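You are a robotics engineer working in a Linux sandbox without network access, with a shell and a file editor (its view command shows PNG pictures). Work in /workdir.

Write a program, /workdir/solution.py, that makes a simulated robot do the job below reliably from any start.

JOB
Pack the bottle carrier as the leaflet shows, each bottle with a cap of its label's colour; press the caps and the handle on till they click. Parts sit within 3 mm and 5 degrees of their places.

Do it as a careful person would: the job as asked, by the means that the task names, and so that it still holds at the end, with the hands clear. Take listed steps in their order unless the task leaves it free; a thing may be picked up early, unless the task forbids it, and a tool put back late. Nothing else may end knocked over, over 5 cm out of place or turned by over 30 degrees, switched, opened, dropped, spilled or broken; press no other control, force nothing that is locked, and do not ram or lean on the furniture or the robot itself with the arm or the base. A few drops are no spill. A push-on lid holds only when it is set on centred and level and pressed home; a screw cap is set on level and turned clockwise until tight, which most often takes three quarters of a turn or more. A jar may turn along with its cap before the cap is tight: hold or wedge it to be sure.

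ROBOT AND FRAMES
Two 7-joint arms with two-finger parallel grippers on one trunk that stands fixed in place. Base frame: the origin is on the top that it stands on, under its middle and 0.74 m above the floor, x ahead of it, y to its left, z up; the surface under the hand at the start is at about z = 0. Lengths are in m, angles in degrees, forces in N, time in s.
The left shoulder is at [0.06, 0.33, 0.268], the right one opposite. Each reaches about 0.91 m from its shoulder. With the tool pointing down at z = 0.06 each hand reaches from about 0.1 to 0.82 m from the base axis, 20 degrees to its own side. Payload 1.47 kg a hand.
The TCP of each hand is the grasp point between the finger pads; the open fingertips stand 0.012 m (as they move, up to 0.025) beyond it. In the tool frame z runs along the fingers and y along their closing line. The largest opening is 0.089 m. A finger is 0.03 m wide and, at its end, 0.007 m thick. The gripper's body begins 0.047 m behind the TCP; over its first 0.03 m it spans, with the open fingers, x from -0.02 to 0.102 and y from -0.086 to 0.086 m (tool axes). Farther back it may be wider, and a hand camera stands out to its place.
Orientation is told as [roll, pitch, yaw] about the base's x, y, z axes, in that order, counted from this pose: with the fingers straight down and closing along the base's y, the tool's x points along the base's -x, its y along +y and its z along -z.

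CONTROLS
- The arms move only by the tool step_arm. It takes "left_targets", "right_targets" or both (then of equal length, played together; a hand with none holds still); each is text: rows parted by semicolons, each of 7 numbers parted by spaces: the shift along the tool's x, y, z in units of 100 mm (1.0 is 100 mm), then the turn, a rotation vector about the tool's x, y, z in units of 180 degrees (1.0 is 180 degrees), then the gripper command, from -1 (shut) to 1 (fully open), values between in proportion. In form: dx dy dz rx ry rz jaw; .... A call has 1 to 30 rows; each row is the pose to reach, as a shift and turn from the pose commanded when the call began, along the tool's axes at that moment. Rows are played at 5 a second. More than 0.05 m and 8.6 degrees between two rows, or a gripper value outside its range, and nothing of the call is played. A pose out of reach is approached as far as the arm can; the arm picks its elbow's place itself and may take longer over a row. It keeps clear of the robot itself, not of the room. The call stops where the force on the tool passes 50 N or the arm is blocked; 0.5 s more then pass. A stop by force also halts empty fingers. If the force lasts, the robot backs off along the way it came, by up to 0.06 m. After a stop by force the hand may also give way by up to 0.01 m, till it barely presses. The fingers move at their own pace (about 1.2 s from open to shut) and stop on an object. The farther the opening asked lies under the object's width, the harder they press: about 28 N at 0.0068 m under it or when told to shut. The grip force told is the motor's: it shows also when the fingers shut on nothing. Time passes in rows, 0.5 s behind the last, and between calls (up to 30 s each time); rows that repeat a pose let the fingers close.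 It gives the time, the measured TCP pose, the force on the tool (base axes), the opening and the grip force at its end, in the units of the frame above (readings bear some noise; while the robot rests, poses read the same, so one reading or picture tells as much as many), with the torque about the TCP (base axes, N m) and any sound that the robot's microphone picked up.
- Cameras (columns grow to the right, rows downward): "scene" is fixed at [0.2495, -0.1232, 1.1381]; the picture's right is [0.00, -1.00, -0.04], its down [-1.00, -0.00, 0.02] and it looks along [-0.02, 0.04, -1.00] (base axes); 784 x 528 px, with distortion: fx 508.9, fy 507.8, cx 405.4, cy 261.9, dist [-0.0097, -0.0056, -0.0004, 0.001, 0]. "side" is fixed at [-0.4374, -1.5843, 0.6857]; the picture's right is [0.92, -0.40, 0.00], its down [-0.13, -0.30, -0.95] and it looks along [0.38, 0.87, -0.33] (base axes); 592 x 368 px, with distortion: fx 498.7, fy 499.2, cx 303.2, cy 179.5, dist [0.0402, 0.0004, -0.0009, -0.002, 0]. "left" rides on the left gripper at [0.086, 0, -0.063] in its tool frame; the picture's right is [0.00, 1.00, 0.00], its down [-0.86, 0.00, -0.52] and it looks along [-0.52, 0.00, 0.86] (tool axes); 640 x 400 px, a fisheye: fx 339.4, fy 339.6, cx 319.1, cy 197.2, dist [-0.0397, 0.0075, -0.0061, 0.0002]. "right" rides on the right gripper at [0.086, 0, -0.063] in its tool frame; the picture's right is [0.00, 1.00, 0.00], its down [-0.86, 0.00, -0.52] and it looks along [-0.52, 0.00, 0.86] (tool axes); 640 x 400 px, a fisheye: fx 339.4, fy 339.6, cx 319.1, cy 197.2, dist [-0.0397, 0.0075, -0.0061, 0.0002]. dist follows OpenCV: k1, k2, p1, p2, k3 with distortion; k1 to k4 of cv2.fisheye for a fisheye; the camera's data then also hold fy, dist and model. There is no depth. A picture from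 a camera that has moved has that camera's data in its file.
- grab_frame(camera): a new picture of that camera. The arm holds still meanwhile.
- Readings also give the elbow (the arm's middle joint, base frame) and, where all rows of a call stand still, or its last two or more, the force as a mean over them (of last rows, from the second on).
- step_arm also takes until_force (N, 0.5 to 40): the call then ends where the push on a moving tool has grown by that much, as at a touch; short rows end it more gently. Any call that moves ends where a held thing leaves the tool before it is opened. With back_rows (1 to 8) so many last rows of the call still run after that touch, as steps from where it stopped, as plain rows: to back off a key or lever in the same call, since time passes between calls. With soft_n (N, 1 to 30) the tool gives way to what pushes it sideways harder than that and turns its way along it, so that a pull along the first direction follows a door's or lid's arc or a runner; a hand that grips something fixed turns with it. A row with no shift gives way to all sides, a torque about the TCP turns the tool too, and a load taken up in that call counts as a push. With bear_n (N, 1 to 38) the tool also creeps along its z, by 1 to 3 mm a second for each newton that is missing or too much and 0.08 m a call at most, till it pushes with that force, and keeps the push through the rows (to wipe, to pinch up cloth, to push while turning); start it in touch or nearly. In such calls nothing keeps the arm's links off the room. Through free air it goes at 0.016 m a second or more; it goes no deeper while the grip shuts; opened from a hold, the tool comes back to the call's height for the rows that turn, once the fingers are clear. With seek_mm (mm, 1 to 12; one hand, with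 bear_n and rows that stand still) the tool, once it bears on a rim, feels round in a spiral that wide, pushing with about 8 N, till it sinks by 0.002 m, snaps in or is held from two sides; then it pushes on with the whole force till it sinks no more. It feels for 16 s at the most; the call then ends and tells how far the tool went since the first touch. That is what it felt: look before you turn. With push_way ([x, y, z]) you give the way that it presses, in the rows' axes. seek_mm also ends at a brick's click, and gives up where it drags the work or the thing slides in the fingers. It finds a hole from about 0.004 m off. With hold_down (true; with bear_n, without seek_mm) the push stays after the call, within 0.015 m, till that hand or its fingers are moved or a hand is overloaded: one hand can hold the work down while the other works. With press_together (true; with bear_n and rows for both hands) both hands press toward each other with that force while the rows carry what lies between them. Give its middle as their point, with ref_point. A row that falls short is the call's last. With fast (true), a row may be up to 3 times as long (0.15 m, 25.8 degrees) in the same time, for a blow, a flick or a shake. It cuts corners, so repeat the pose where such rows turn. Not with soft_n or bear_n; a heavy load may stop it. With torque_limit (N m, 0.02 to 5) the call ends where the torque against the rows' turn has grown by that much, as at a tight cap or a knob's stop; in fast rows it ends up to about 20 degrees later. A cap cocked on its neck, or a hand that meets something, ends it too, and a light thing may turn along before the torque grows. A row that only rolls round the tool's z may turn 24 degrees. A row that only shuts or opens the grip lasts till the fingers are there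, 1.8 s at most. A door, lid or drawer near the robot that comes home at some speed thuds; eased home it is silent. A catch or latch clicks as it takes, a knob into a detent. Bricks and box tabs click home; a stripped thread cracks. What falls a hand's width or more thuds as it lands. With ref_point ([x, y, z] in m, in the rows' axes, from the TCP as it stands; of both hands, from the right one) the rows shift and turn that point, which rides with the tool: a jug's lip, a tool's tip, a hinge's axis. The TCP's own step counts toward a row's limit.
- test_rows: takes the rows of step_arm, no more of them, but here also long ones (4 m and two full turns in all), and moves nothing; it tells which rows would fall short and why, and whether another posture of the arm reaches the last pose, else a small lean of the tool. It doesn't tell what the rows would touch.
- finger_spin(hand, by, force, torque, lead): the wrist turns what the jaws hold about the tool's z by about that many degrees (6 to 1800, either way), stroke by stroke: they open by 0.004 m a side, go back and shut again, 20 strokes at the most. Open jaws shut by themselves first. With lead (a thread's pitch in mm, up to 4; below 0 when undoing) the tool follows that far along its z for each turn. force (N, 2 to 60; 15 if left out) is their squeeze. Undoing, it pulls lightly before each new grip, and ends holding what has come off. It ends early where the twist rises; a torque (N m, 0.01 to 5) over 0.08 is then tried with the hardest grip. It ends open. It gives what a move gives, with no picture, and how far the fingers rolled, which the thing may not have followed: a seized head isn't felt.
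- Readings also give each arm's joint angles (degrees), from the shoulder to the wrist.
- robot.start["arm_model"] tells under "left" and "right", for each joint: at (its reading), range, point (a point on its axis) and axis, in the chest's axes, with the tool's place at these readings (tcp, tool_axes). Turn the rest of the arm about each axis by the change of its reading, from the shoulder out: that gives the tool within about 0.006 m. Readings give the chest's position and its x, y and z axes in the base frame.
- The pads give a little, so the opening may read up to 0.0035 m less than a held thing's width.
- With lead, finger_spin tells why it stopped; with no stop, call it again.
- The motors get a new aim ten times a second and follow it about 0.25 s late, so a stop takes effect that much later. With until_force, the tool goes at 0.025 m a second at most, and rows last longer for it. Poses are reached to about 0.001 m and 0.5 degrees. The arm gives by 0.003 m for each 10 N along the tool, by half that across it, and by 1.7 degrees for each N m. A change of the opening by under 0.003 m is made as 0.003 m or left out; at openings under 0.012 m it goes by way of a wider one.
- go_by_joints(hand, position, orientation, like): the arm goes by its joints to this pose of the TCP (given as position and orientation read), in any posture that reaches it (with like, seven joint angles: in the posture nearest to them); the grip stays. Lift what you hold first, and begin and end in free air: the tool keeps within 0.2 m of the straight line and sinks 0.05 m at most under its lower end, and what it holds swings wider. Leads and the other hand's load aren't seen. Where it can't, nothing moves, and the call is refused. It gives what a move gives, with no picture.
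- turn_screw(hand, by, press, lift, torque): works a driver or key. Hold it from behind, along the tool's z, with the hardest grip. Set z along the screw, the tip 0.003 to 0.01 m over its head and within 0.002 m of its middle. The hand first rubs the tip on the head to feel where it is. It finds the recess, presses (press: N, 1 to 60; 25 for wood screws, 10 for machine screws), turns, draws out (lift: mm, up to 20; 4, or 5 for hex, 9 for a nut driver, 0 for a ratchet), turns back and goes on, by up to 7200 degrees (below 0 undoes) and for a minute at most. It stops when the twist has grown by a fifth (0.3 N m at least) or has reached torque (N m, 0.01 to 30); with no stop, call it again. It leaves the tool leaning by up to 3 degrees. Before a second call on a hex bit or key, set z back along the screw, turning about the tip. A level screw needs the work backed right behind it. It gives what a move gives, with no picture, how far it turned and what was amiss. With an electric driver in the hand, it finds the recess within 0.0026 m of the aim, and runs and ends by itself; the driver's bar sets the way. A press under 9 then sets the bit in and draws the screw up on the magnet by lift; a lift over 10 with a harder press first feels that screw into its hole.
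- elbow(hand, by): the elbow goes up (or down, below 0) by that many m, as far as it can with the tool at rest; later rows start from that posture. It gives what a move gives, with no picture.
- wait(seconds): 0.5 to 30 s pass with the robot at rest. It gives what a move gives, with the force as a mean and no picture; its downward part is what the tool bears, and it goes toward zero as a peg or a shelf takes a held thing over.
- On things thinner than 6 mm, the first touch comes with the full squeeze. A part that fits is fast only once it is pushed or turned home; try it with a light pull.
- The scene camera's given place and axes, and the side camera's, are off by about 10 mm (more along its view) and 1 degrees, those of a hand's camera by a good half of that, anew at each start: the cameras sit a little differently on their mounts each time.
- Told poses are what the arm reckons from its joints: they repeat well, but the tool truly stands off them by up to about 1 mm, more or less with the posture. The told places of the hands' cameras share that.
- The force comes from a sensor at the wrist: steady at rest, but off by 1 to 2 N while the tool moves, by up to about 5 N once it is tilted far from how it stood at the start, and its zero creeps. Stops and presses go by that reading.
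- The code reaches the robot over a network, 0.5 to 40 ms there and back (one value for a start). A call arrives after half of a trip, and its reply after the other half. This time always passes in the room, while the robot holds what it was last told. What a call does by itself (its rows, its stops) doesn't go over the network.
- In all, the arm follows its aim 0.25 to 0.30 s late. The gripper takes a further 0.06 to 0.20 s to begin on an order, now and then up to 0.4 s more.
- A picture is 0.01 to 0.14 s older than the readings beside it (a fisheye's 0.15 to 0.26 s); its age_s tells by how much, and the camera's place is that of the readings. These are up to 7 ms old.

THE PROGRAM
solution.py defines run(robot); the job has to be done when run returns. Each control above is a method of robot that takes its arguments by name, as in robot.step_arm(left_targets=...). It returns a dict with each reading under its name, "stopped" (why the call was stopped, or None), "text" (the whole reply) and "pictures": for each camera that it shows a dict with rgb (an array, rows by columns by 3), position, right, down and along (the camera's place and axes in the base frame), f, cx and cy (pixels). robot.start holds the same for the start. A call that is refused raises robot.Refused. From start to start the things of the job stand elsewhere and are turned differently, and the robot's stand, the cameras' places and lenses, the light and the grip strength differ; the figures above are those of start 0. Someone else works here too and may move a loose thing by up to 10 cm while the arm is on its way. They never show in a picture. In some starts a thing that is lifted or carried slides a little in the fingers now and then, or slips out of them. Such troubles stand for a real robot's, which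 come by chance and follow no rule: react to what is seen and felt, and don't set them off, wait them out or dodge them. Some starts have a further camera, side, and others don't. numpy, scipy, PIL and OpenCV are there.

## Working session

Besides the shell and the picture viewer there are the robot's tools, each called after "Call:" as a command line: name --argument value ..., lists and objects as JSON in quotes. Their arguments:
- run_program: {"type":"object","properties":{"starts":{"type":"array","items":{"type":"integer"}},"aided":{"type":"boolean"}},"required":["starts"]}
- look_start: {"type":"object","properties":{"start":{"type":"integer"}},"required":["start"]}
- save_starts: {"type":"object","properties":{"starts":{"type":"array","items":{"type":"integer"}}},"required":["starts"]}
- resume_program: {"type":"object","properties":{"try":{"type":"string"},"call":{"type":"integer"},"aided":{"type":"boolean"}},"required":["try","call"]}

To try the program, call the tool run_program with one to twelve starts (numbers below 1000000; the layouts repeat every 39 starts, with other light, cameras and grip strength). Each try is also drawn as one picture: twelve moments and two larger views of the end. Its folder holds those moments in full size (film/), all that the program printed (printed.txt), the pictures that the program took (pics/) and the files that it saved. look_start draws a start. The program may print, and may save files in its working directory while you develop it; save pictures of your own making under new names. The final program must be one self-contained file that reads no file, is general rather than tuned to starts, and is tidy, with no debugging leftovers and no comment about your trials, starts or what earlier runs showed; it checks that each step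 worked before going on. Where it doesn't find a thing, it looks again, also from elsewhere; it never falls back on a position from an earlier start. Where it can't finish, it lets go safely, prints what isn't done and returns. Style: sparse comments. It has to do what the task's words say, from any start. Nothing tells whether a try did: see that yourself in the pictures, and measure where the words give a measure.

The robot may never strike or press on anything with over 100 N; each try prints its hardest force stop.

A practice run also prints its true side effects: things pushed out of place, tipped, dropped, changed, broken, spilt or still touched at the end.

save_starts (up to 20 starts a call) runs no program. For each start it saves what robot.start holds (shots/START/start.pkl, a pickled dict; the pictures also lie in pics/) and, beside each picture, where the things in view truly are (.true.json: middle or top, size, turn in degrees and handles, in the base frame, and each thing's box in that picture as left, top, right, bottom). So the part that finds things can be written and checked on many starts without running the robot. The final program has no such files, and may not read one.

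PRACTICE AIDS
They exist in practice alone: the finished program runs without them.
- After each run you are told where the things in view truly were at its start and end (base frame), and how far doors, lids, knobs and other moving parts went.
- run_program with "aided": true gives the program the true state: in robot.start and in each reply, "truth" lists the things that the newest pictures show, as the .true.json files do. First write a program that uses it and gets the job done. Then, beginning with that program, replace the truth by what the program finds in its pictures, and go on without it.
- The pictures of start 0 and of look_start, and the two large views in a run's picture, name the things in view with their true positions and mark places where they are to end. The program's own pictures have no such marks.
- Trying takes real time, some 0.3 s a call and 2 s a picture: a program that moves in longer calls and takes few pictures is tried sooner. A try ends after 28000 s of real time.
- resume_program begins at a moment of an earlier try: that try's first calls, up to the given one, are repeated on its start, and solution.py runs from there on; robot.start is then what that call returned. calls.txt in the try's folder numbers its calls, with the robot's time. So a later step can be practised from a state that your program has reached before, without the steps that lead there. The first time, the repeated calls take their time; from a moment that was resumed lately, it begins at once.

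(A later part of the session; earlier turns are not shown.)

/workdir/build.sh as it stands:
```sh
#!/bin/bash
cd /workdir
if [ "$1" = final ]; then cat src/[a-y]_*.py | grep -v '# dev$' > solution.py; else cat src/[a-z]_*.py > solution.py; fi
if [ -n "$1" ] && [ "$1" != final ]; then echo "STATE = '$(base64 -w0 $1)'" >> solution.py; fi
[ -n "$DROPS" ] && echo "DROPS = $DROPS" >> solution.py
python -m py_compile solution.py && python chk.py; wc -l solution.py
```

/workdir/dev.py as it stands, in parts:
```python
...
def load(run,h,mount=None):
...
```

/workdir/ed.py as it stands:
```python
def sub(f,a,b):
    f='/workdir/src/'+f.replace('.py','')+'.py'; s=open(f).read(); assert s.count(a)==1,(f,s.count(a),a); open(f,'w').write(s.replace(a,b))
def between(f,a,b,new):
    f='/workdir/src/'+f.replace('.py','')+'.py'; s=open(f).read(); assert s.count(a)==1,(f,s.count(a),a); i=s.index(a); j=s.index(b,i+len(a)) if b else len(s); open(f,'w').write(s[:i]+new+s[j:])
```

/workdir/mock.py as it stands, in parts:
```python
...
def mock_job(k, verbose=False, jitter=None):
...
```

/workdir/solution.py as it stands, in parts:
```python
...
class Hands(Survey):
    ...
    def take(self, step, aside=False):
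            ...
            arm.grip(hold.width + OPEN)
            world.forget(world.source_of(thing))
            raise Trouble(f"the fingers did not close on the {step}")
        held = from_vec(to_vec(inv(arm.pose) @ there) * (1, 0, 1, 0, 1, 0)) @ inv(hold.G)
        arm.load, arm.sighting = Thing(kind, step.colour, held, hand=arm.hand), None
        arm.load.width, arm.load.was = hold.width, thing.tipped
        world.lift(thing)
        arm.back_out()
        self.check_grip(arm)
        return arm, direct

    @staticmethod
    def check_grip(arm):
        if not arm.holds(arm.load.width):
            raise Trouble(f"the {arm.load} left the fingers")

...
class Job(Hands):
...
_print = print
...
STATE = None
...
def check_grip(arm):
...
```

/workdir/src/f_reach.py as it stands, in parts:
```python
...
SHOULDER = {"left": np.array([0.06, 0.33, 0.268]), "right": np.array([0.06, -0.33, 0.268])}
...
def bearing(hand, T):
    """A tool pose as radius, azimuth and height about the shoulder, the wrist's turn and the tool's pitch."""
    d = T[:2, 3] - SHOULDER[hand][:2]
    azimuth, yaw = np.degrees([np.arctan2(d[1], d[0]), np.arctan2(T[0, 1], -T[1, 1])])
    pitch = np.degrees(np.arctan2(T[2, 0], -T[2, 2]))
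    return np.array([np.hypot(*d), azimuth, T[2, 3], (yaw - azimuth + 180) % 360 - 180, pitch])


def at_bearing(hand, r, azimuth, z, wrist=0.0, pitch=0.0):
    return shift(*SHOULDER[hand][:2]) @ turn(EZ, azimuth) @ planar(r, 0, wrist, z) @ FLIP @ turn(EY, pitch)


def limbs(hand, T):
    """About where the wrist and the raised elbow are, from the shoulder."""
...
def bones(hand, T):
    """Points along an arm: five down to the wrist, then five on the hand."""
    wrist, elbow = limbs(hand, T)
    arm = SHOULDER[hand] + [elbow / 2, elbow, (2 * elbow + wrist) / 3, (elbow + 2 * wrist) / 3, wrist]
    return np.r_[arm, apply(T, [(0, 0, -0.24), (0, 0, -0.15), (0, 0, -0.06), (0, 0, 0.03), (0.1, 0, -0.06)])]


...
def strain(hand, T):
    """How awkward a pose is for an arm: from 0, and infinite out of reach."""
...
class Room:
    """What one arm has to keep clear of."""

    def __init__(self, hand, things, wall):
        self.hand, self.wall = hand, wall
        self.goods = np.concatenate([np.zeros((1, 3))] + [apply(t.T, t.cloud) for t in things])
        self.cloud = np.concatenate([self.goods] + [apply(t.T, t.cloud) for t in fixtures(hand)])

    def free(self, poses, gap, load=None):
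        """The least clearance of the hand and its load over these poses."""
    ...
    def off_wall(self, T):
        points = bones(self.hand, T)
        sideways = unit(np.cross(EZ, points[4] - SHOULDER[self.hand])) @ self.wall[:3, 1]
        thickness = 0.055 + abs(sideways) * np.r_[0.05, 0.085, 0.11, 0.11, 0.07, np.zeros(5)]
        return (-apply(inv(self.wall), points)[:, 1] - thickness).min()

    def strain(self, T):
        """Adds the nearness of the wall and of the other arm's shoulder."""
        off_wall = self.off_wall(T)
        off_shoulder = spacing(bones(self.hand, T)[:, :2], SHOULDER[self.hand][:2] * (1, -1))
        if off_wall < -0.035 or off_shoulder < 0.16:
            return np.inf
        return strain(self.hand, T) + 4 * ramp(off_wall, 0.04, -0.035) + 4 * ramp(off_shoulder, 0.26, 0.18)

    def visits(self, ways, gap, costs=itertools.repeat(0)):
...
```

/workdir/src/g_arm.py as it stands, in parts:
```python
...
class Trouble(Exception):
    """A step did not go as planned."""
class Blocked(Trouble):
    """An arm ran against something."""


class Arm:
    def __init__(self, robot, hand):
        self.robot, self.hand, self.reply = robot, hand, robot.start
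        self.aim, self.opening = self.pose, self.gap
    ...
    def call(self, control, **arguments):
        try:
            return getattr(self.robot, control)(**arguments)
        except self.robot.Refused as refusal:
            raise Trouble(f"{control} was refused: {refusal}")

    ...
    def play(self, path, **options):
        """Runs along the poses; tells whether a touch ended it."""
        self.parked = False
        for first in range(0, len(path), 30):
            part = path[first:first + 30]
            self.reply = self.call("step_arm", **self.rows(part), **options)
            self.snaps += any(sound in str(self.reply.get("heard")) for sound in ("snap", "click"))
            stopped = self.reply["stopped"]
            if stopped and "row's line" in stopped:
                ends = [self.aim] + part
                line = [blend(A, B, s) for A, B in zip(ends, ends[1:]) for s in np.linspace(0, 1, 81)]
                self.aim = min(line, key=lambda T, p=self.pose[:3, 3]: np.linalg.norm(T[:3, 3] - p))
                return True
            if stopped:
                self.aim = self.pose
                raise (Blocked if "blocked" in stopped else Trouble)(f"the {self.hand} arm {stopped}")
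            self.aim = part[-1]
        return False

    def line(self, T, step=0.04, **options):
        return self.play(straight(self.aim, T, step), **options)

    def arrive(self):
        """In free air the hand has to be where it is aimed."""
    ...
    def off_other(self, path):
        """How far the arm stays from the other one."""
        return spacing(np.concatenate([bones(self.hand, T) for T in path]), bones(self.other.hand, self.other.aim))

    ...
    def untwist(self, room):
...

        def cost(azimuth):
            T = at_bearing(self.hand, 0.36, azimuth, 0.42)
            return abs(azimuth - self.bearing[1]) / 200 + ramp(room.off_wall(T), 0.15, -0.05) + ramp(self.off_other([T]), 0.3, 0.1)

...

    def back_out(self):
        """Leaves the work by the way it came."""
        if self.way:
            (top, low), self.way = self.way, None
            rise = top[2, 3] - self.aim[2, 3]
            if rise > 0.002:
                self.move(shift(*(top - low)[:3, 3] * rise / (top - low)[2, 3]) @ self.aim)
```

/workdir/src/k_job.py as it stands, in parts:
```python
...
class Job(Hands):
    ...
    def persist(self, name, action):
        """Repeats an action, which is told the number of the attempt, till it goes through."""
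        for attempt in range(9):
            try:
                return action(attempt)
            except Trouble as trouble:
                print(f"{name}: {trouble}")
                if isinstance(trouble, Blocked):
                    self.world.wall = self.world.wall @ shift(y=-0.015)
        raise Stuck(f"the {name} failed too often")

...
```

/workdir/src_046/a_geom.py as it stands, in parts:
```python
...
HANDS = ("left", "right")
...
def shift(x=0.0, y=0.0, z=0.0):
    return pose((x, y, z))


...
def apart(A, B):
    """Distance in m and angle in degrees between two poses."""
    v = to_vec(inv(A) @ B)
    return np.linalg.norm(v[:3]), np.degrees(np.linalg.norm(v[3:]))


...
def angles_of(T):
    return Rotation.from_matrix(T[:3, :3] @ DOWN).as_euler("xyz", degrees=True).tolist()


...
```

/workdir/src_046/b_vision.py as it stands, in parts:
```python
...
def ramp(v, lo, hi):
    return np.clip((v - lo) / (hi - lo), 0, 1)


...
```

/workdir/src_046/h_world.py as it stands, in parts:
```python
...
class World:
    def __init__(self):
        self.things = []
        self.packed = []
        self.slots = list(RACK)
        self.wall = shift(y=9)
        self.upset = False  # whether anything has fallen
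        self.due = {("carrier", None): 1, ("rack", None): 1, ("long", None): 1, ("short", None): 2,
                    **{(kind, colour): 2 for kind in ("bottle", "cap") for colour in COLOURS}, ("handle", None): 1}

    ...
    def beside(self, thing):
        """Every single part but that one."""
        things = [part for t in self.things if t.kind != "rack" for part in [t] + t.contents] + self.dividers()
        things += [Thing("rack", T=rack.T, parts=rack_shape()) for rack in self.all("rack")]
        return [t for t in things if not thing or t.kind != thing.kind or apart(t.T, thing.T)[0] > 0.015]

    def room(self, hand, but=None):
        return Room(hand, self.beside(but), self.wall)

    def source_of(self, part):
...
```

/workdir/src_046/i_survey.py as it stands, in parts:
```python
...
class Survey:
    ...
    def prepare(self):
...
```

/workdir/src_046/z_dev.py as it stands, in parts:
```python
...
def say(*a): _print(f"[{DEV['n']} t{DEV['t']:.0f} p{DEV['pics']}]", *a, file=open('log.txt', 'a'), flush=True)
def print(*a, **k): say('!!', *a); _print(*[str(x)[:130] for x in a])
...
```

```bash
cd /workdir && grep -h "robot's body" runs/028_start10/log.txt runs/028_start33/log.txt runs/036_start22/log.txt runs/038_start35/log.txt runs/044_start40/log.txt runs/045_start39/log.txt runs/048_start111/log.txt runs/048_start92/log.txt | cut -c1-260 | head -12; cat > t71.py <<'E'
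from mock import *
import mock
j=mock_job(12); j.log=[]
_t=Arm.travel
def travel(self,path,room):
    print(self.hand,'from',self.bearing.round(2),'to',bearing(self.hand,path[-1]).round(2),len(path))
    if abs(bearing(self.hand,path[-1])[3]-110)<25 and self.hand=='left':
        for T in path: 
            B=bones('left',T); w,e=limbs('left',T)
            print('   ',bearing('left',T).round(2),'span %.3f'%np.linalg.norm(w),'cam-shoulder %.3f'%np.hypot(*(B[9]-SHOULDER['left'])[:2]), 'free %.3f'%room.free([T],self.gap))
    _t(self,path,room)
Arm.travel=travel
j.prepare()
E
OMP_NUM_THREADS=1 python t71.py | head -60
```

```text
[12 t14 p5]    test_rows right hand would fall short: row 22, 23, 24, 25, 26, 27, 28, 29, 30 (row 22: the arm would meet the robot's body; short by 0.008 m and 157.0 degrees; 
[13 t14 p5]    test_rows right hand would fall short: row 24, 25, 26, 27, 28, 29, 30 (row 24: the arm would meet the robot's body; short by 0.006 m and 147.0 degrees; another 
[14 t14 p5]    test_rows right hand would fall short: row 20, 21, 22, 23, 24, 25, 26, 27, 28, 29, 30 (row 20: the arm would meet the robot's body; short by 0.019 m and 165.0 d
[15 t14 p5]    test_rows right hand would fall short: row 22, 23, 24, 25, 26, 27, 28, 29, 30 (row 22: the arm would meet the robot's body; short by 0.006 m and 143.0 degrees; 
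[16 t14 p5]    test_rows right hand would fall short: row 25, 26, 27, 28, 29 (row 25: the arm would meet the robot's body; short by 0.005 m and 138.0 degrees; another posture 
[17 t14 p5]    test_rows right hand would fall short: row 19, 20, 21, 22, 23, 24, 25, 26, 27, 28, 29, 30 (row 19: the arm would meet the robot's body; short by 0.022 m and 169
[18 t14 p5]    test_rows right hand would fall short: row 24, 25, 26, 27, 28, 29, 30 (row 24: the arm would meet the robot's body; short by 0.005 m and 133.0 degrees; another 
[19 t14 p5]    test_rows right hand would fall short: row 20, 21, 22, 23, 24, 25, 26, 27, 28, 29, 30 (row 20: the arm would meet the robot's body; short by 0.015 m and 150.0 d
[20 t14 p5]    test_rows right hand would fall short: row 25, 26 (row 25: the arm would meet the robot's body; short by 0.003 m and 123.0 degrees; another posture of the arm r
[21 t14 p5]    test_rows right hand would fall short: row 25, 26, 27, 28, 29 (row 25: the arm would meet the robot's body; short by 0.004 m and 126.0 degrees; another posture 
[22 t14 p5]    test_rows right hand would fall short: row 19, 20, 21, 22, 23, 24, 25, 26, 27, 28, 29, 30 (row 19: the arm would meet the robot's body; short by 0.017 m and 156
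[16 t16 p5]    test_rows right hand would fall short: row 22, 23, 24, 25, 26, 27, 28, 29, 30 (row 22: the arm would meet the robot's body; short by 0.007 m and 158.0 degrees; 
left from [ 0.4  88.83  0.38 91.27 -0.  ] to [ 0.4  70.    0.36  0.    0.  ] 17
right from [  0.5   48.31   0.36 131.69   0.  ] to [  0.4  -70.     0.36   0.     0.  ] 36
left from [ 0.4  70.    0.36  0.    0.  ] to [   0.16    7.82    0.27 -107.82   20.  ] 32
left from [   0.16    7.82    0.27 -107.82   20.  ] to [  0.15 -14.28   0.23 -25.72   0.  ] 19
left from [  0.15 -14.28   0.23 -25.72   0.  ] to [ 0.17 -6.87  0.3  46.87 -0.  ] 21
left from [ 0.17 -6.87  0.3  46.87 -0.  ] to [  0.15 -13.81   0.23 113.81  -0.  ] 19
    [ 0.17 -6.87  0.3  46.87  0.  ] span 0.290 cam-shoulder 0.248 free 0.030
    [ 0.2  -6.87  0.28 46.87 -0.  ] span 0.290 cam-shoulder 0.274 free 0.030
    [ 0.22 -6.87  0.27 46.87 -0.  ] span 0.292 cam-shoulder 0.301 free 0.030
    [ 0.25 -6.87  0.26 46.87 -0.  ] span 0.298 cam-shoulder 0.329 free 0.030
    [ 0.28 -6.87  0.25 46.87 -0.  ] span 0.307 cam-shoulder 0.356 free 0.030
    [ 0.28 -7.64  0.25 54.31 -0.  ] span 0.307 cam-shoulder 0.348 free 0.030
    [ 0.28 -8.42  0.25 61.75 -0.  ] span 0.307 cam-shoulder 0.339 free 0.030
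    [ 0.28 -9.19  0.25 69.19 -0.  ] span 0.307 cam-shoulder 0.329 free 0.030
    [ 0.28 -9.96  0.25 76.62 -0.  ] span 0.307 cam-shoulder 0.318 free 0.030
    [  0.28 -10.73   0.25  84.06  -0.  ] span 0.307 cam-shoulder 0.307 free 0.030
    [  0.28 -11.5    0.25  91.5   -0.  ] span 0.307 cam-shoulder 0.295 free 0.030
    [  0.28 -12.27   0.25  98.94  -0.  ] span 0.307 cam-shoulder 0.282 free 0.030
    [  0.28 -13.04   0.25 106.38  -0.  ] span 0.307 cam-shoulder 0.269 free 0.030
    [  0.28 -13.81   0.25 113.81   0.  ] span 0.307 cam-shoulder 0.256 free 0.030
    [  0.25 -13.81   0.24 113.81   0.  ] span 0.282 cam-shoulder 0.227 free 0.030
    [  0.22 -13.81   0.24 113.81   0.  ] span 0.258 cam-shoulder 0.198 free 0.030
    [  0.18 -13.81   0.23 113.81   0.  ] span 0.237 cam-shoulder 0.170 free 0.030
    [  0.15 -13.81   0.23 113.81   0.  ] span 0.219 cam-shoulder 0.144 free 0.030
    [  0.15 -13.81   0.23 113.81  -0.  ] span 0.219 cam-shoulder 0.144 free 0.030
left from [  0.15 -13.81   0.23 113.81  -0.  ] to [  0.2 110.    0.6   0.  -25. ] 31
right from [  0.4  -70.     0.36   0.     0.  ] to [  0.64  74.38   0.3  -94.38  -0.  ] 43
right from [  0.64  74.38   0.3  -94.38  -0.  ] to [ 0.57 69.94  0.19 50.06 35.  ] 29
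left from [  0.2 110.    0.6   0.  -25. ] to [ 0.4  70.    0.36  0.    0.  ] 17
right from [ 0.57 69.94  0.19 50.06 35.  ] to [ 0.56 68.46  0.26 51.54 35.  ] 4
right from [ 0.56 68.46  0.26 51.54 35.  ] to [ 0.64 67.87  0.19 92.13 35.  ] 8
```

```bash
cd /workdir && grep -n "refused" runs/048_start68/log.txt | head -2 | cut -c1-330; n=$(grep -n "refused" runs/048_start68/log.txt | head -1 | cut -d: -f1); sed -n "$((n-22)),$((n+1))p" runs/048_start68/log.txt | cut -c1-200; tail -8 runs/048_start68/log.txt | cut -c1-220; ls runs/048_start68/state*.pkl | tail -14 | tr '\n' ' '
```

```text
223:[671 t1037 p81] !! blue cap: go_by_joints was refused: it found no way there; nothing moved
226:[673 t1040 p81] !! blue cap: go_by_joints was refused: it found no way there; nothing moved
[559 t855 p72] !! blue cap: the right arm stopped in row 11 (right hand): the held thing left the tool; the commanded pose is now the measured one
[559 t855 p72] pack blue cap
[560 t856 p72] grip 0 0.0 20.1
[560 t856 p72] !! The blue cap fell
[568 t865 p74] see None +bcap^(458,17)
[580 t880 p75] see left ~bcap^(469,-39)57
[605 t914 p76] go_over ===== blue cap right bcap^(470,-39) INDIRECT [  0.51  38.05   0.03  62.04 -30.  ]
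[611 t927 p76] grip 0 0.0239 27.4
[616 t937 p77] check_load 0.39 [-14.73  -0.58  28.2    0.02 -60.    -0.03] 0.0239
[619 t949 p77] grip 0.039 0.0389 0.0
[620 t951 p77] set_down bcap(325,175) [  0.56  63.2    0.23 -33.24  60.  ]
[622 t956 p77]    UNTWIST right [ 24.2 -16.6  42.1 126.  -56.8  27.8  82.8] [61.7, -20.1, -1.2, 105.3, -0.4, 94.7, 0.3] None
[626 t960 p78] see right ~bcap^^(325,174)27
[633 t968 p79] go_over ===== blue cap right bcap^^(325,174) INDIRECT [  0.56  63.22   0.03 -33.24  60.  ]
[639 t981 p79] grip 0 0.0239 27.2
[642 t989 p79]    UNTWIST right [ 77.4 -11.5  -4.6 124.3 -71.   39.3  90.2] [62.3, -19.8, -1.7, 104.9, -0.5, 95.0, 0.6] None
[650 t999 p79]    elbow right 0.3 [0.2391, -0.3488, 0.5048]
[652 t1000 p80] check_load 0.39 [ 10.65   0.58  13.44 155.77  -0.04  90.09] 0.0239
[655 t1012 p80] grip 0.039 0.0389 0.0
[656 t1014 p80] set_down bcap^(512,-462) [  0.47 -16.12   0.23 -13.94 -29.91]
[663 t1020 p81] go_over ===== blue cap right bcap^(512,-461) INDIRECT [  0.44 -15.27   0.03 -14.1   60.  ]
[669 t1033 p81] grip 0 0.0239 27.6
[671 t1037 p81] !! blue cap: go_by_joints was refused: it found no way there; nothing moved
[671 t1037 p81] pack blue cap
[684 t1055 p81] grip 0 0.0239 27.7
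[685 t1057 p81] !! blue cap: go_by_joints was refused: it found no way there; nothing moved
[685 t1057 p81] !! Stopped: the blue cap failed too often
[686 t1059 p81] !! go_by_joints was refused: it found no way there; nothing moved
[689 t1076 p81] grip 0.039 0.0389 0.1
[692 t1083 p81]    UNTWIST right [ -81.8  -46.6   38.9  132.9 -114.3  -36.   133.8] [-14.9, -19.8, 0.0, 105.0, -0.2, 95.0, 0.2] None
[695 t1087 p81] !! Not done: blue cap, handle
[695 t1087 p81] end cpu 94
runs/048_start68/state413.pkl runs/048_start68/state454.pkl runs/048_start68/state483.pkl runs/048_start68/state517.pkl runs/048_start68/state544.pkl runs/048_start68/state559.pkl runs/048_start68/state65.pkl runs/048_start68/state671.pkl runs/048_start68/state673.pkl runs/048_start68/state675.pkl runs/048_start68/state677.pkl runs/048_start68/state679.pkl runs/048_start68/state681.pkl runs/048_start68/state683.pkl 
```

```bash
cd /workdir && cp -r src src_048 && cat > e.py <<'E'
from ed import *
between('g_arm','        def cost(azimuth):','    def back_out','''        def cost(spot):
            T = at_bearing(self.hand, *spot)
            return (abs(spot[1] - self.bearing[1]) / 200 + 4 * abs(spot[2] - 0.42) + abs(spot[0] - 0.36)
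                    + ramp(room.off_wall(T), 0.15, -0.05) + ramp(self.off_other([T]), 0.3, 0.1))

        self.line(shift(z=max(0.38 - self.aim[2, 3], 0)) @ self.aim)
        for spot in sorted(itertools.product((0.36, 0.46), range(-90, 91, 15), (0.42, 0.33)), key=cost)[:16]:
            T, like = at_bearing(self.hand, *spot), [float(self.sense[0] * spot[1]), -25, 0, 110, 0, 80, 0]
            try:
                self.reply = self.call("go_by_joints", hand=self.hand, position=T[:3, 3].tolist(), orientation=angles_of(T), like=like)
            except Trouble:
                say("refused", spot)  # dev
                continue
            self.aim = T
            return self.arrive()

''')
sub('g_arm','''    """An arm ran against something."""
''','''    """An arm ran against something."""

    def __init__(self, text, hand, where):
        super().__init__(text)
        self.hand, self.where = hand, where
''')
sub('g_arm','''                self.aim = self.pose
                raise (Blocked if "blocked" in stopped else Trouble)(f"the {self.hand} arm {stopped}")
''','''                self.aim, text = self.pose, f"the {self.hand} arm {stopped}"
                raise Blocked(text, self.hand, self.aim) if "blocked" in stopped else Trouble(text)
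''')
sub('f_reach','''    def __init__(self, hand, things, wall):
        self.hand, self.wall = hand, wall
''','''    def __init__(self, hand, things, wall, bumps):
        self.hand, self.wall, self.bumps = hand, wall, bumps
''')
sub('f_reach','''        """Adds the nearness of the wall and of the other arm's shoulder."""''','''        """Adds the nearness of the wall, of the other arm's shoulder and of poses in which the arm was blocked."""''')
sub('f_reach','''        return strain(self.hand, T) + 4 * ramp(off_wall, 0.04, -0.035) + 4 * ramp(off_shoulder, 0.26, 0.18)
''','''        bumps = sum(ramp(far, 0.15, 0.06) * ramp(turned, 50, 20) for far, turned in (apart(T, B) for B in self.bumps))
        return strain(self.hand, T) + 4 * (ramp(off_wall, 0.04, -0.035) + ramp(off_shoulder, 0.26, 0.18) + bumps)
''')
sub('h_world','''        self.wall = shift(y=9)
''','''        self.wall = shift(y=9)
        self.bumps = {hand: [] for hand in HANDS}
''')
sub('h_world','''        return Room(hand, self.beside(but), self.wall)
''','''        return Room(hand, self.beside(but), self.wall, self.bumps[hand])

    def note_bump(self, blocked):
        self.bumps[blocked.hand].append(blocked.where)
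        if "robot" not in str(blocked):
            self.wall = self.wall @ shift(y=-0.015)
''')
sub('k_job','''                    self.world.wall = self.world.wall @ shift(y=-0.015)
''','''                    self.world.note_bump(trouble)
''')
E
python e.py && grep -n "def ramp" -A4 src/a_geom.py && ./build.sh runs/048_start68/state671.pkl | tail -1; grep -c . runs/048_start127/log.txt; grep -n -B16 -A3 "did not go in" runs/048_start127/log.txt | cut -c1-190 | head -60
```

```text
302
150-[471 t761 p61]    heard snap
151-[473 t762 p61]    height 2.4
152-[473 t762 p61] pack green cap
153-[487 t795 p62] go_over ===== green cap left gcap(841,210) direct [  0.78  -8.92   0.04 -36.1   20.  ]
154-[491 t806 p63] measure green cap [ 0.19 -0.45 -0.5   0.   -0.    0.  ]
155-[494 t810 p63] grip 0 0.0252 27.9
156-[500 t817 p64] check_load 0.36 [-10.02   0.1   43.92  -0.01 -19.95  -0.  ] 0.0252
157-[500 t817 p64] measure bottle [ 0.56 -0.06 -0.03  0.    0.    0.  ]
158-[504 t822 p65] check_load 0.38 [ -9.98   0.1   43.86  -0.01 -19.95  -0.  ] 0.0252
159-[504 t822 p65] measure carrier [ 0.29 -0.2  -0.57 -0.01  0.01  0.14]
160-[504 t822 p65] go_to_seat [  0.62 -31.94   0.2  -28.17  19.95]
161-[507 t825 p65]    push 0.0 at [ 0.44 -0.69 22.77] rot [-0.2  -0.07 -0.01] F [-0.34 -0.38  0.6 ] M [ 0.02 -0.01  0.01]
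162-[510 t828 p65]    push 1.0 at [ 1.37  0.73 22.87] rot [-0.2  -0.07 -0.01] F [-0.6  -0.23  0.4 ] M [-0.01 -0.06 -0.  ]
163-[513 t832 p65]    push 0.0 at [-0.12 -0.25 22.77] rot [-0.2  -0.07 -0.01] F [-0.51 -0.28  1.1 ] M [ 0.01 -0.02  0.  ]
164-[516 t835 p65]    push -1.0 at [ 0.05 -1.16 22.87] rot [-0.2  -0.07 -0.01] F [-0.17  0.1   0.2 ] M [-0.03  0.01 -0.01]
165-[519 t838 p65]    push -0.0 at [ 1.5  -0.84 22.97] rot [-0.2  -0.07 -0.01] F [-0.25 -0.43  0.9 ] M [0.04 0.01 0.02]
166:[520 t839 p65] !! green cap: the green cap did not go in
167-[520 t839 p65] pack green cap
168-[521 t839 p65] grip 0 0.0252 28.1
169-[526 t843 p66] check_load 0.36 [-10.01   0.09  43.98  -0.01 -19.95  -0.  ] 0.0252
--
171-[530 t847 p67] check_load 0.32 [ -9.92   0.17  43.72  -0.03 -19.95  -0.01] 0.0252
172-[530 t847 p67] measure carrier [ 0.07 -0.23 -0.71 -0.    0.01  0.03]
173-[530 t847 p67] go_to_seat [  0.62 -31.94   0.2  -28.12  19.95]
174-[533 t851 p67]    push 0.0 at [ 0.14  0.17 23.08] rot [-0.22 -0.07  0.06] F [-0.06 -0.31  0.6 ] M [0.   0.02 0.01]
175-[536 t854 p67]    push 1.0 at [ 0.65  1.26 22.98] rot [-0.22 -0.07  0.06] F [ 0.62 -0.13  1.4 ] M [0.02 0.16 0.  ]
176-[539 t857 p67]    push 0.0 at [-0.56  0.57 22.88] rot [-0.22 -0.07  0.06] F [-0.32 -0.16  0.7 ] M [0. 0. 0.]
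177-[542 t860 p67]    push -1.0 at [-0.05 -0.76 23.18] rot [-0.22 -0.07  0.06] F [ 0.11 -0.41  0.6 ] M [0.02 0.03 0.01]
178-[545 t863 p67]    push -0.0 at [ 1.35 -0.53 23.08] rot [-0.22 -0.07  0.06] F [-0.22  0.01  0.1 ] M [-0.01 -0.03 -0.  ]
179-[548 t866 p67]    push 2.0 at [ 1.4   1.75 22.98] rot [-0.22 -0.07  0.06] F [-0.27 -0.07  0.5 ] M [-0.04 -0.02 -0.02]
180-[551 t870 p67]    push 1.4 at [ 0.06  1.83 22.68] rot [-0.22 -0.07  0.06] F [-0.17  0.1   0.5 ] M [-0.02 -0.06 -0.  ]
181-[554 t873 p67]    push 0.0 at [-1.08  0.87 23.08] rot [-0.22 -0.07  0.06] F [-0.55 -0.15  0.8 ] M [ 0.03 -0.06  0.  ]
182-[557 t876 p67]    push -1.4 at [-1.42 -0.32 22.98] rot [-0.22 -0.07  0.06] F [-0.24 -0.21  0.4 ] M [-0.01  0.    0.01]
183-[560 t879 p67]    push -2.0 at [-0.37 -1.5  22.98] rot [-0.22 -0.07  0.06] F [-0.32 -0.16  0.4 ] M [-0.01 -0.   -0.  ]
184-[563 t882 p67]    push -1.4 at [ 0.97 -1.58 22.98] rot [-0.22 -0.07  0.06] F [-0.32 -0.16  0.4 ] M [ 0.   -0.04  0.  ]
185-[566 t885 p67]    push -0.0 at [ 2.22 -1.03 22.88] rot [-0.22 -0.07  0.06] F [-0.2  -0.35  0.9 ] M [ 0.    0.01 -0.01]
186-[569 t888 p67]    push 1.4 at [ 2.77  0.73 22.88] rot [-0.22 -0.07  0.06] F [ 0.77  0.13 -0.2 ] M [-0.03  0.04 -0.01]
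187:[570 t889 p67] !! green cap: the green cap did not go in
188-[570 t889 p67] pack green cap
189-[571 t890 p67] grip 0 0.0252 27.5
190-[576 t894 p68] check_load 0.39 [ -9.98   0.19  43.93  -0.05 -19.95  -0.01] 0.0252
--
192-[580 t898 p69] check_load 0.41 [ -9.93   0.23  43.81  -0.07 -19.95  -0.01] 0.0252
193-[580 t898 p69] measure carrier [ 0.56  0.08 -0.57 -0.01  0.02  0.19]
194-[580 t898 p69] go_to_seat [  0.62 -31.94   0.2  -28.17  19.95]
195-[583 t902 p69]    push 0.0 at [ 0.31  0.08 22.72] rot [-0.06  0.13  0.42] F [-0.24 -0.21  0.9 ] M [ 0.02 -0.03  0.  ]
196-[586 t905 p69]    push 1.0 at [ 0.11  1.07 22.71] rot [-0.06  0.23  0.42] F [-0.53  0.08  1.  ] M [-0.02 -0.01 -0.01]
197-[589 t908 p69]    push 0.0 at [-0.72  0.63 22.61] rot [-0.06  0.23  0.42] F [-0.25 -0.43  0.9 ] M [0.03 0.01 0.02]
198-[592 t911 p69]    push -1.0 at [-0.54 -0.86 22.61] rot [-0.06  0.23  0.42] F [-0.22  0.01  0.4 ] M [ 0.02 -0.03  0.  ]
199-[595 t914 p69]    push -0.0 at [ 0.96 -0.46 22.71] rot [-0.06  0.23  0.42] F [-0.52  0.3   0.7 ] M [-0.07 -0.   -0.03]
200-[598 t918 p69]    push 2.0 at [ 1.12  1.27 22.64] rot [ 0.03 -0.07  0.36] F [0.19 0.12 0.7 ] M [-0.04  0.07 -0.01]
201-[601 t921 p69]    push 1.4 at [-0.29  2.43 22.14] rot [ 0.03 -0.07  0.36] F [-0.53  0.08  0.1 ] M [ 0.   -0.07  0.01]
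202-[604 t924 p69]    push 0.0 at [-1.4   1.11 22.54] rot [ 0.03 -0.07  0.36] F [0.32 0.16 0.8 ] M [-0.02  0.02 -0.  ]
203-[607 t927 p69]    push -1.4 at [-1.79 -0.16 22.54] rot [ 0.03 -0.07  0.36] F [ 0.16 -0.32  0.9 ] M [ 0.02  0.07 -0.01]
204-[610 t930 p69]    push -2.0 at [-1.28 -1.27 22.44] rot [ 0.03 -0.07  0.36] F [-0.66  0.26  1.1 ] M [-0.05 -0.05 -0.03]
205-[613 t934 p69]    push -1.4 at [ 1.   -1.32 22.74] rot [ 0.03 -0.07  0.36] F [-0.24 -0.21  0.8 ] M [ 0.    0.   -0.01]
206-[616 t937 p69]    push -0.0 at [ 1.91 -0.8  22.45] rot [ 0.13 -0.17  0.39] F [0.2  0.35 0.5 ] M [-0.06 -0.   -0.03]
207-[619 t940 p69]    push 1.4 at [ 2.23  0.4  22.54] rot [ 0.03 -0.07  0.36] F [ 0.02 -0.36  1.3 ] M [0.02 0.06 0.01]
208:[620 t941 p69] !! green cap: the green cap did not go in
209-[620 t941 p69] pack green cap
```

```bash
cd /workdir && for f in runs/04[3-8]_start*/log.txt; do awk '/go_over =====/{k=$0} /grip 0 0\.0/{ if (k ~ / cap /) {print $6}; k=""}' $f; done | sort | uniq -c; grep -n -A3 "def ramp" src/*.py; grep -n "ramp =" src/*.py
```

```text
      1 0.0227
      3 0.0228
     12 0.0231
     14 0.0232
      4 0.0233
      3 0.0234
     34 0.0235
     31 0.0236
     17 0.0237
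      9 0.0238
     12 0.0239
     44 0.024
     20 0.0241
      1 0.0248
      1 0.0252
      1 0.0256
      1 0.0265
      1 0.0266
src/b_vision.py:21:def ramp(v, lo, hi):
src/b_vision.py-22-    return np.clip((v - lo) / (hi - lo), 0, 1)
src/b_vision.py-23-
src/b_vision.py-24-
```

Call:
resume_program --try "048_start68" --call 671

```text
start 68: the program ran to its end; ended at 1744 s after 509 calls; force stops 0; side effects: none; picture: runs/049_start68/film.png
truly, at the start (base frame, m): wooden bottle carrier middle [0.291, -0.041, 0.089], turned -90.0 degrees; long divider middle [0.398, -0.298, 0.038], turned -69.0 degrees; short divider middle [0.324, -0.327, 0.038], turned -69.0 degrees; short divider middle [0.361, -0.312, 0.038], turned -69.0 degrees; oil bottle middle [0.116, -0.05, 0.063], turned 139.0 degrees; oil bottle middle [0.136, 0.228, 0.063], turned -128.0 degrees; vinegar bottle middle [0.344, 0.392, 0.063], turned 35.0 degrees; vinegar bottle middle [0.193, 0.121, 0.063], turned -94.0 degrees; must bottle middle [0.217, 0.26, 0.063], turned 27.0 degrees; must bottle middle [0.327, 0.104, 0.063], turned -174.0 degrees; green bottle cap middle [0.453, -0.406, 0.014], turned 114.0 degrees; green bottle cap middle [0.305, -0.225, 0.014], turned -85.0 degrees; red bottle cap middle [0.167, -0.273, 0.014], turned -69.0 degrees; red bottle cap middle [0.213, -0.334, 0.014], turned 176.0 degrees; blue bottle cap middle [0.42, -0.027, 0.014], turned -59.0 degrees; blue bottle cap middle [0.24, -0.409, 0.014], turned 178.0 degrees
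truly, at the end (base frame, m): wooden bottle carrier middle [0.293, -0.04, 0.089], turned -90.0 degrees; long divider middle [0.293, -0.04, 0.038], turned 90.0 degrees; short divider middle [0.294, -0.016, 0.038], turned 0.0 degrees; short divider middle [0.293, -0.065, 0.038], turned 0.0 degrees; oil bottle middle [0.269, 0.008, 0.071], turned 125.0 degrees; oil bottle middle [0.318, 0.008, 0.071], turned -143.0 degrees; vinegar bottle middle [0.318, -0.04, 0.071], turned -28.0 degrees; vinegar bottle middle [0.268, -0.041, 0.071], turned -139.0 degrees; must bottle middle [0.319, -0.089, 0.071], turned -47.0 degrees; must bottle middle [0.27, -0.09, 0.071], turned 82.0 degrees; green bottle cap middle [0.318, 0.008, 0.124], turned -155.0 degrees; green bottle cap middle [0.269, 0.008, 0.124], turned -100.0 degrees; red bottle cap middle [0.318, -0.04, 0.124], turned -39.0 degrees; red bottle cap middle [0.268, -0.041, 0.124], turned -168.0 degrees; blue bottle cap middle [0.27, -0.09, 0.124], turned -14.0 degrees; blue bottle cap middle [0.669, -0.46, 0.012], turned 124.0 degrees
long divider: no long divider was found
long divider: no long divider was found
Stopped: dev limit
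Not done: long divider, short divider, short divider, green bottle, green bottle, red bottle, red bottle, blue bottle, blue bottle
```

```bash
cd /workdir; diff -q src src_048; for f in runs/04[3-8]_start*/log.txt; do grep -n -E "grip 0 0\.02(4[5-9]|[5-6][0-9]?) " $f | head -1 | while read l; do n=${l%%:*}; echo "== $f"; sed -n "$((n-3)),$((n+9))p" $f | grep -v elbow | cut -c1-150; done; done
```

```text
Files src/f_reach.py and src_048/f_reach.py differ
Files src/g_arm.py and src_048/g_arm.py differ
Files src/h_world.py and src_048/h_world.py differ
Files src/k_job.py and src_048/k_job.py differ
== runs/045_start39/log.txt
[17 t772 p5]    test_rows right hand would fall short: row 28 (row 28: the arm would meet the robot's body; short by 0.005 m and 0.0 degrees; no clear
[21 t779 p6] go_over ===== red cap right rcap(165,-373) INDIRECT [  0.12 -23.04   0.04 -66.93 -20.  ]
[25 t790 p7] measure red cap [-1.6  -0.11  0.01 -0.    0.    0.  ]
[28 t794 p7] grip 0 0.0256 27.7
[39 t806 p8] check_load 0.25 [ 9.33 -0.   41.35 -0.   19.84 -0.  ] 0.0253
[43 t819 p8] grip 0.039 0.0387 0.0
[44 t820 p8] set_down rcap(220,35) [  0.4   66.25   0.24  -6.25 -19.84]
[57 t832 p9] go_over ===== green cap right gcap^(150,-392) INDIRECT [  0.13 -37.54   0.03 -13.15 -30.  ]
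[63 t845 p9] grip 0 0.0237 27.6
== runs/046_start59/log.txt
[426 t650 p57] pack green cap
[430 t662 p58] go_over ===== green cap right gcap(182,-344) direct [  0.13  -5.78   0.04 -69.22   0.  ]
[434 t672 p59] measure green cap [-0.85 -0.09 -0.53 -0.    0.    0.  ]
[437 t675 p59] grip 0 0.0266 27.8
[442 t684 p60] check_load 0.59 [ 0.23  0.25 34.41 -0.06 -0.16 -0.  ] 0.0241
[442 t684 p60] measure bottle [-0.07  0.08 -0.02 -0.   -0.    0.  ]
[446 t689 p61] check_load 0.62 [ 0.22  0.2  34.47 -0.06 -0.16 -0.  ] 0.0241
[446 t689 p61] measure carrier [-0.02  0.1  -0.15  0.02  0.01 -0.04]
[446 t689 p61] measure bottle [-0.45  0.46  0.01 -0.   -0.   -0.  ]
[446 t689 p61] go_to_seat [ 0.24 35.07  0.19 18.16  0.16]
[450 t694 p61]    push 0.0 at [0.69 0.14 1.06] rot [-0.14 -0.15 -0.19] F [ 0.04 -0.22  1.1 ] M [-0.02 -0.   -0.  ]
[452 t699 p61] grip 0.032 0.0318 0.0
[456 t702 p61] grip 0 0.0 23.2
== runs/046_start88/log.txt
[617 t873 p64] pack green cap
[622 t882 p65] go_over ===== green cap left gcap(841,209) direct [  0.78  -8.98   0.04 -36.01  20.  ]
[626 t893 p66] measure green cap [ 0.04 -0.21 -0.21  0.    0.    0.  ]
[629 t897 p66] grip 0 0.0248 28.2
[635 t904 p67] check_load 0.4 [-12.05   0.22  44.52  -0.03 -20.22  -0.01] 0.0248
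[635 t904 p67] measure bottle [ 0.62  0.61 -0.05 -0.    0.    0.  ]
[639 t908 p68] check_load 0.43 [-12.04   0.31  44.49  -0.05 -20.22  -0.01] 0.0248
[639 t908 p68] measure carrier [-0.02  0.05  0.1  -0.01  0.02  0.18]
[639 t908 p68] go_to_seat [  0.64 -29.93   0.2  -42.1   20.22]
[642 t912 p68]    push 0.0 at [-0.73  0.49 22.34] rot [ 0.05 -0.01  0.09] F [ 0.25 -0.19  0.8 ] M [0.01 0.07 0.01]
[646 t916 p68]    push 1.0 at [-0.1   2.54 14.04] rot [ 0.24 -0.01  0.16] F [-0.1   0.35  0.5 ] M [0.09 0.04 0.02]
[650 t921 p68]    push 0.0 at [-1.33  1.61 13.64] rot [ 0.14 -0.01  0.12] F [-0.1   0.03  0.6 ] M [ 0.13 -0.04  0.05]
[654 t926 p68]    push -1.0 at [-0.91  0.39 13.63] rot [ 0.24 -0.01  0.16] F [-0.32  0.95  0.6 ] M [ 0.1  -0.03  0.01]
== runs/048_start127/log.txt
[473 t762 p61] pack green cap
[487 t795 p62] go_over ===== green cap left gcap(841,210) direct [  0.78  -8.92   0.04 -36.1   20.  ]
[491 t806 p63] measure green cap [ 0.19 -0.45 -0.5   0.   -0.    0.  ]
[494 t810 p63] grip 0 0.0252 27.9
[500 t817 p64] check_load 0.36 [-10.02   0.1   43.92  -0.01 -19.95  -0.  ] 0.0252
[500 t817 p64] measure bottle [ 0.56 -0.06 -0.03  0.    0.    0.  ]
[504 t822 p65] check_load 0.38 [ -9.98   0.1   43.86  -0.01 -19.95  -0.  ] 0.0252
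[504 t822 p65] measure carrier [ 0.29 -0.2  -0.57 -0.01  0.01  0.14]
[504 t822 p65] go_to_seat [  0.62 -31.94   0.2  -28.17  19.95]
[507 t825 p65]    push 0.0 at [ 0.44 -0.69 22.77] rot [-0.2  -0.07 -0.01] F [-0.34 -0.38  0.6 ] M [ 0.02 -0.01  0.01]
[510 t828 p65]    push 1.0 at [ 1.37  0.73 22.87] rot [-0.2  -0.07 -0.01] F [-0.6  -0.23  0.4 ] M [-0.01 -0.06 -0.  ]
[513 t832 p65]    push 0.0 at [-0.12 -0.25 22.77] rot [-0.2  -0.07 -0.01] F [-0.51 -0.28  1.1 ] M [ 0.01 -0.02  0.  ]
[516 t835 p65]    push -1.0 at [ 0.05 -1.16 22.87] rot [-0.2  -0.07 -0.01] F [-0.17  0.1   0.2 ] M [-0.03  0.01 -0.01]
== runs/048_start62/log.txt
[624 t920 p73] pack blue cap
[639 t952 p74] go_over ===== blue cap left bcap(170,286) direct [  0.12 -22.18   0.04  82.2   -0.  ]
[643 t961 p75] measure blue cap [-1.06 -0.03 -0.52 -0.    0.    0.  ]
[646 t964 p75] grip 0 0.0265 28.4
[651 t972 p76] check_load 0.67 [-0.55  0.41 38.72 -0.07 -0.11 -0.  ] 0.0235
[651 t972 p76] measure bottle [-0.14  0.17 -0.02 -0.   -0.    0.  ]
[655 t977 p77] check_load 0.75 [-0.6   0.35 38.54 -0.07 -0.12 -0.  ] 0.0235
[655 t977 p77] measure carrier [ 0.1  -0.16 -0.05  0.    0.01  0.18]
[655 t977 p77] measure bottle [-0.3   0.13 -0.02 -0.   -0.   -0.  ]
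[655 t977 p77] go_to_seat [  0.4  -33.36   0.19  -3.09   0.11]
[659 t982 p77]    push 0.0 at [0.86 0.38 1.24] rot [ 0.03  0.21 -0.13] F [-0.31 -0.6   0.8 ] M [ 0.05 -0.01  0.01]
[660 t986 p77]    heard snap
[661 t987 p77] grip 0.032 0.0324 0.1
```

```bash
cd /workdir && cat > e.py <<'E'
from ed import *
sub('j_hands','''        self.check_grip(arm)
        return arm, direct
''','''        self.check_grip(arm)
        cocked = kind == "cap" and arm.gap > hold.width + 0.0005
        return arm, direct and not cocked
''')
E
python e.py; ./build.sh runs/048_start68/state671.pkl | tail -1; grep -c "^STATE = '" solution.py
```

```text
2303 solution.py
1
```

Call:
resume_program --try "048_start68" --call 671

```text
start 68: the program ran to its end; ended at 1209 s after 267 calls; force stops 0; side effects: none; picture: runs/050_start68/film.png
truly, at the start (base frame, m): wooden bottle carrier middle [0.291, -0.041, 0.089], turned -90.0 degrees; long divider middle [0.398, -0.298, 0.038], turned -69.0 degrees; short divider middle [0.324, -0.327, 0.038], turned -69.0 degrees; short divider middle [0.361, -0.312, 0.038], turned -69.0 degrees; oil bottle middle [0.116, -0.05, 0.063], turned 139.0 degrees; oil bottle middle [0.136, 0.228, 0.063], turned -128.0 degrees; vinegar bottle middle [0.344, 0.392, 0.063], turned 35.0 degrees; vinegar bottle middle [0.193, 0.121, 0.063], turned -94.0 degrees; must bottle middle [0.217, 0.26, 0.063], turned 27.0 degrees; must bottle middle [0.327, 0.104, 0.063], turned -174.0 degrees; green bottle cap middle [0.453, -0.406, 0.014], turned 114.0 degrees; green bottle cap middle [0.305, -0.225, 0.014], turned -85.0 degrees; red bottle cap middle [0.167, -0.273, 0.014], turned -69.0 degrees; red bottle cap middle [0.213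, -0.334, 0.014], turned 176.0 degrees; blue bottle cap middle [0.42, -0.027, 0.014], turned -59.0 degrees; blue bottle cap middle [0.24, -0.409, 0.014], turned 178.0 degrees
truly, at the end (base frame, m): wooden bottle carrier middle [0.294, -0.04, 0.089], turned -90.0 degrees; long divider middle [0.294, -0.04, 0.038], turned 90.0 degrees; short divider middle [0.294, -0.016, 0.038], turned 0.0 degrees; short divider middle [0.294, -0.065, 0.038], turned 1.0 degrees; oil bottle middle [0.269, 0.008, 0.071], turned 125.0 degrees; oil bottle middle [0.318, 0.008, 0.071], turned -143.0 degrees; vinegar bottle middle [0.318, -0.04, 0.071], turned -28.0 degrees; vinegar bottle middle [0.268, -0.042, 0.071], turned -139.0 degrees; must bottle middle [0.319, -0.089, 0.071], turned -49.0 degrees; must bottle middle [0.271, -0.09, 0.071], turned 82.0 degrees; green bottle cap middle [0.318, 0.008, 0.124], turned -155.0 degrees; green bottle cap middle [0.269, 0.008, 0.124], turned -100.0 degrees; red bottle cap middle [0.318, -0.04, 0.124], turned -39.0 degrees; red bottle cap middle [0.268, -0.042, 0.124], turned -168.0 degrees; blue bottle cap middle [0.271, -0.09, 0.124], turned -14.0 degrees; blue bottle cap middle [0.319, -0.089, 0.124], turned -73.0 degrees
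The carrier is packed.
```

```bash
cd /workdir; grep -vE "elbow|push|measure" runs/050_start68/log.txt | cut -c1-170 | head -50
```

```text
[5 t1039 p3] pack blue cap
[6 t1042 p3] refused (0.36, -15, 0.42)
[6 t1042 p3] refused (0.36, -30, 0.42)
[6 t1042 p3] refused (0.36, 0, 0.42)
[6 t1042 p3] refused (0.36, -45, 0.42)
[6 t1042 p3] refused (0.36, 15, 0.42)
[6 t1042 p3] refused (0.46, -30, 0.42)
[6 t1042 p3] refused (0.36, -60, 0.42)
[6 t1042 p3] refused (0.36, 30, 0.42)
[6 t1042 p3] refused (0.46, -45, 0.42)
[6 t1042 p3] refused (0.36, -75, 0.42)
[6 t1042 p3] refused (0.36, 45, 0.42)
[6 t1042 p3] refused (0.46, -60, 0.42)
[6 t1042 p3] refused (0.46, -15, 0.42)
[6 t1042 p3] refused (0.36, -15, 0.33)
[6 t1042 p3] refused (0.36, -90, 0.42)
[6 t1042 p3] refused (0.36, 60, 0.42)
[7 t1042 p3]    test_rows right hand would fall short: row 7, 8, 9, 10, 11, 12, 13, 14, 15, 16, 17, 18, 19, 20, 21 (row 7: joint 6, 7 at its end (1 is at the shoulder); s
[8 t1043 p3] refused (0.36, -15, 0.42)
[8 t1043 p3] refused (0.36, -30, 0.42)
[8 t1043 p3] refused (0.36, 0, 0.42)
[8 t1043 p3] refused (0.36, -45, 0.42)
[8 t1043 p3] refused (0.36, 15, 0.42)
[8 t1043 p3] refused (0.46, -30, 0.42)
[8 t1043 p3] refused (0.36, -60, 0.42)
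[8 t1043 p3] refused (0.36, 30, 0.42)
[8 t1043 p3] refused (0.46, -45, 0.42)
[8 t1043 p3] refused (0.36, -75, 0.42)
[8 t1043 p3] refused (0.36, 45, 0.42)
[8 t1043 p3] refused (0.46, -60, 0.42)
[8 t1043 p3] refused (0.46, -15, 0.42)
[8 t1043 p3] refused (0.36, -15, 0.33)
[8 t1043 p3] refused (0.36, -90, 0.42)
[8 t1043 p3] refused (0.36, 60, 0.42)
[9 t1043 p3]    test_rows right hand would fall short: row 8, 9, 10, 11, 12, 13, 14, 15, 16, 17, 18, 19, 20, 21, 22, 23 (row 8: joint 6, 7 at its end (1 is at the shoulde
[10 t1044 p3] refused (0.36, -15, 0.42)
[10 t1044 p3] refused (0.36, -30, 0.42)
[10 t1044 p3] refused (0.36, 0, 0.42)
[10 t1044 p3] refused (0.36, -45, 0.42)
[10 t1044 p3] refused (0.36, 15, 0.42)
[10 t1044 p3] refused (0.46, -30, 0.42)
[10 t1044 p3] refused (0.36, -60, 0.42)
[10 t1044 p3] refused (0.36, 30, 0.42)
[10 t1044 p3] refused (0.46, -45, 0.42)
[10 t1044 p3] refused (0.36, -75, 0.42)
[10 t1044 p3] refused (0.36, 45, 0.42)
[10 t1044 p3] refused (0.46, -60, 0.42)
[10 t1044 p3] refused (0.46, -15, 0.42)
[10 t1044 p3] refused (0.36, -15, 0.33)
[10 t1044 p3] refused (0.36, -90, 0.42)
```

```bash
cd /workdir && grep -c refused runs/050_start68/log.txt; grep -vE "elbow|push|measure|refused" runs/050_start68/log.txt | cut -c1-200 | awk '/test_rows/{n++; if(n>2) next} {print}' | head -30; grep -n "test_rows" runs/050_start68/log.txt | sed -n '1p;$p' | cut -c1-300; python - <<'E'
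import pickle
st=pickle.load(open('shots/0/start.pkl','rb')); print(st['arm_model']['right']['range'] if 'range' in st['arm_model']['right'] else st['arm_model']['right'].keys())
E
```

```text
144
[5 t1039 p3] pack blue cap
[7 t1042 p3]    test_rows right hand would fall short: row 7, 8, 9, 10, 11, 12, 13, 14, 15, 16, 17, 18, 19, 20, 21 (row 7: joint 6, 7 at its end (1 is at the shoulder); short b
[9 t1043 p3]    test_rows right hand would fall short: row 8, 9, 10, 11, 12, 13, 14, 15, 16, 17, 18, 19, 20, 21, 22, 23 (row 8: joint 6, 7 at its end (1 is at the shoulder); sh
[27 t1057 p4] check_load 0.45 [  -1.22   -0.06   33.76  -46.44    0.   -173.9 ] 0.0239
[30 t1069 p4] grip 0.039 0.0389 0.0
[31 t1071 p4] set_down bcap(430,-455) [  0.39 -16.12   0.23  76.13 -29.9 ]
[33 t1082 p4]    UNTWIST right [-144.5  -37.5  110.2   70.2 -174.9  -95.2   90.7] [-14.9, -19.9, -0.1, 105.1, -0.1, 94.8, -0.1] None
[37 t1085 p5] go_over ===== blue cap right bcap(432,-452) direct [  0.39 -18.12   0.03   3.11  -0.  ]
[44 t1098 p6] grip 0 0.0235 28.6
[50 t1106 p7] check_load 0.61 [ 0.54  0.06 30.29 -0.01 -0.01  0.  ] 0.0235
[54 t1110 p8] check_load 0.72 [ 0.52 -0.01 30.35  0.   -0.01  0.  ] 0.0235
[54 t1110 p8] go_to_seat [ 0.35 43.12  0.19  2.4   0.01]
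[60 t1120 p8] grip 0.032 0.0315 0.1
[64 t1125 p8] grip 0 0.0 22.5
[66 t1132 p8]    heard snap
[67 t1133 p8]    height 2.3
[67 t1133 p8] pack handle
[81 t1149 p9] go_over ===== handle left han(481,275) direct [  0.45  -9.22   0.03 -26.99   0.  ]
[88 t1163 p10] grip 0 0.0239 27.4
[96 t1173 p11] check_load 0.93 [-29.49   0.02  28.82   0.04  -0.55   0.01] 0.0239
[100 t1177 p12] check_load 0.88 [-28.98  -0.07  28.48   0.04  -0.17  -0.  ] 0.0239
[100 t1177 p12] go_to_seat [  0.46 -59.75   0.22 -30.03   0.55]
[106 t1186 p12] grip 0.032 0.0319 0.1
[110 t1190 p12] grip 0 0.0 22.3
[112 t1196 p12]    heard snap
[113 t1197 p12]    height -0.3
[123 t1209 p12] !! The carrier is packed.
[123 t1209 p12] end cpu 16
18:[7 t1042 p3]    test_rows right hand would fall short: row 7, 8, 9, 10, 11, 12, 13, 14, 15, 16, 17, 18, 19, 20, 21 (row 7: joint 6, 7 at its end (1 is at the shoulder); short b
137:[21 t1049 p3]    test_rows right hand would fall short: row 10, 11, 12, 13, 14, 15, 16, 17, 18 (row 10: joint 6, 7 at its end (1 is at the shoulder); short by 0.01 m and 9.0 deg
[[-175.0, 175.0], [-116.0, 118.0], [-175.0, 175.0], [-3.0, 181.0], [-175.0, 175.0], [-95.0, 178.0], [-175.0, 175.0]]
```

```bash
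cd /workdir && ./build.sh runs/048_start68/state671.pkl | tail -1; cat >> solution.py <<'E'
def run(robot):
    j = Job(robot); j.prepare(); arm = j.arms['right']
    say('j', arm.joints, arm.bearing)
    def go(name, T, az):
        try:
            arm.reply = arm.call("go_by_joints", hand=arm.hand, position=T[:3, 3].tolist(), orientation=angles_of(T), like=[float(az), -25, 0, 110, 0, 80, 0]); arm.aim = T
            _print(name, 'OK', arm.joints, arm.gap); return True
        except Trouble as t: _print(name, 'no', str(t)[25:120]); return False
    b = arm.bearing
    if go('same', arm.aim, b[1]): return
    for p in (60, 30):
        if go(f'pitch{p}', at_bearing('right', 0.4, b[1], 0.42, 0, p), b[1]): return
    arm.reply = arm.call("elbow", hand=arm.hand, by=0.3); _print('elbow', arm.joints)
    if go('std', at_bearing('right', 0.36, b[1], 0.42), b[1]): return
    arm.line(at_bearing('right', b[0], b[1], b[2], b[3], 25)); _print('pitched', arm.joints)
    if go('std', at_bearing('right', 0.36, b[1], 0.42), b[1]): return
E
```

```text
2303 solution.py
```

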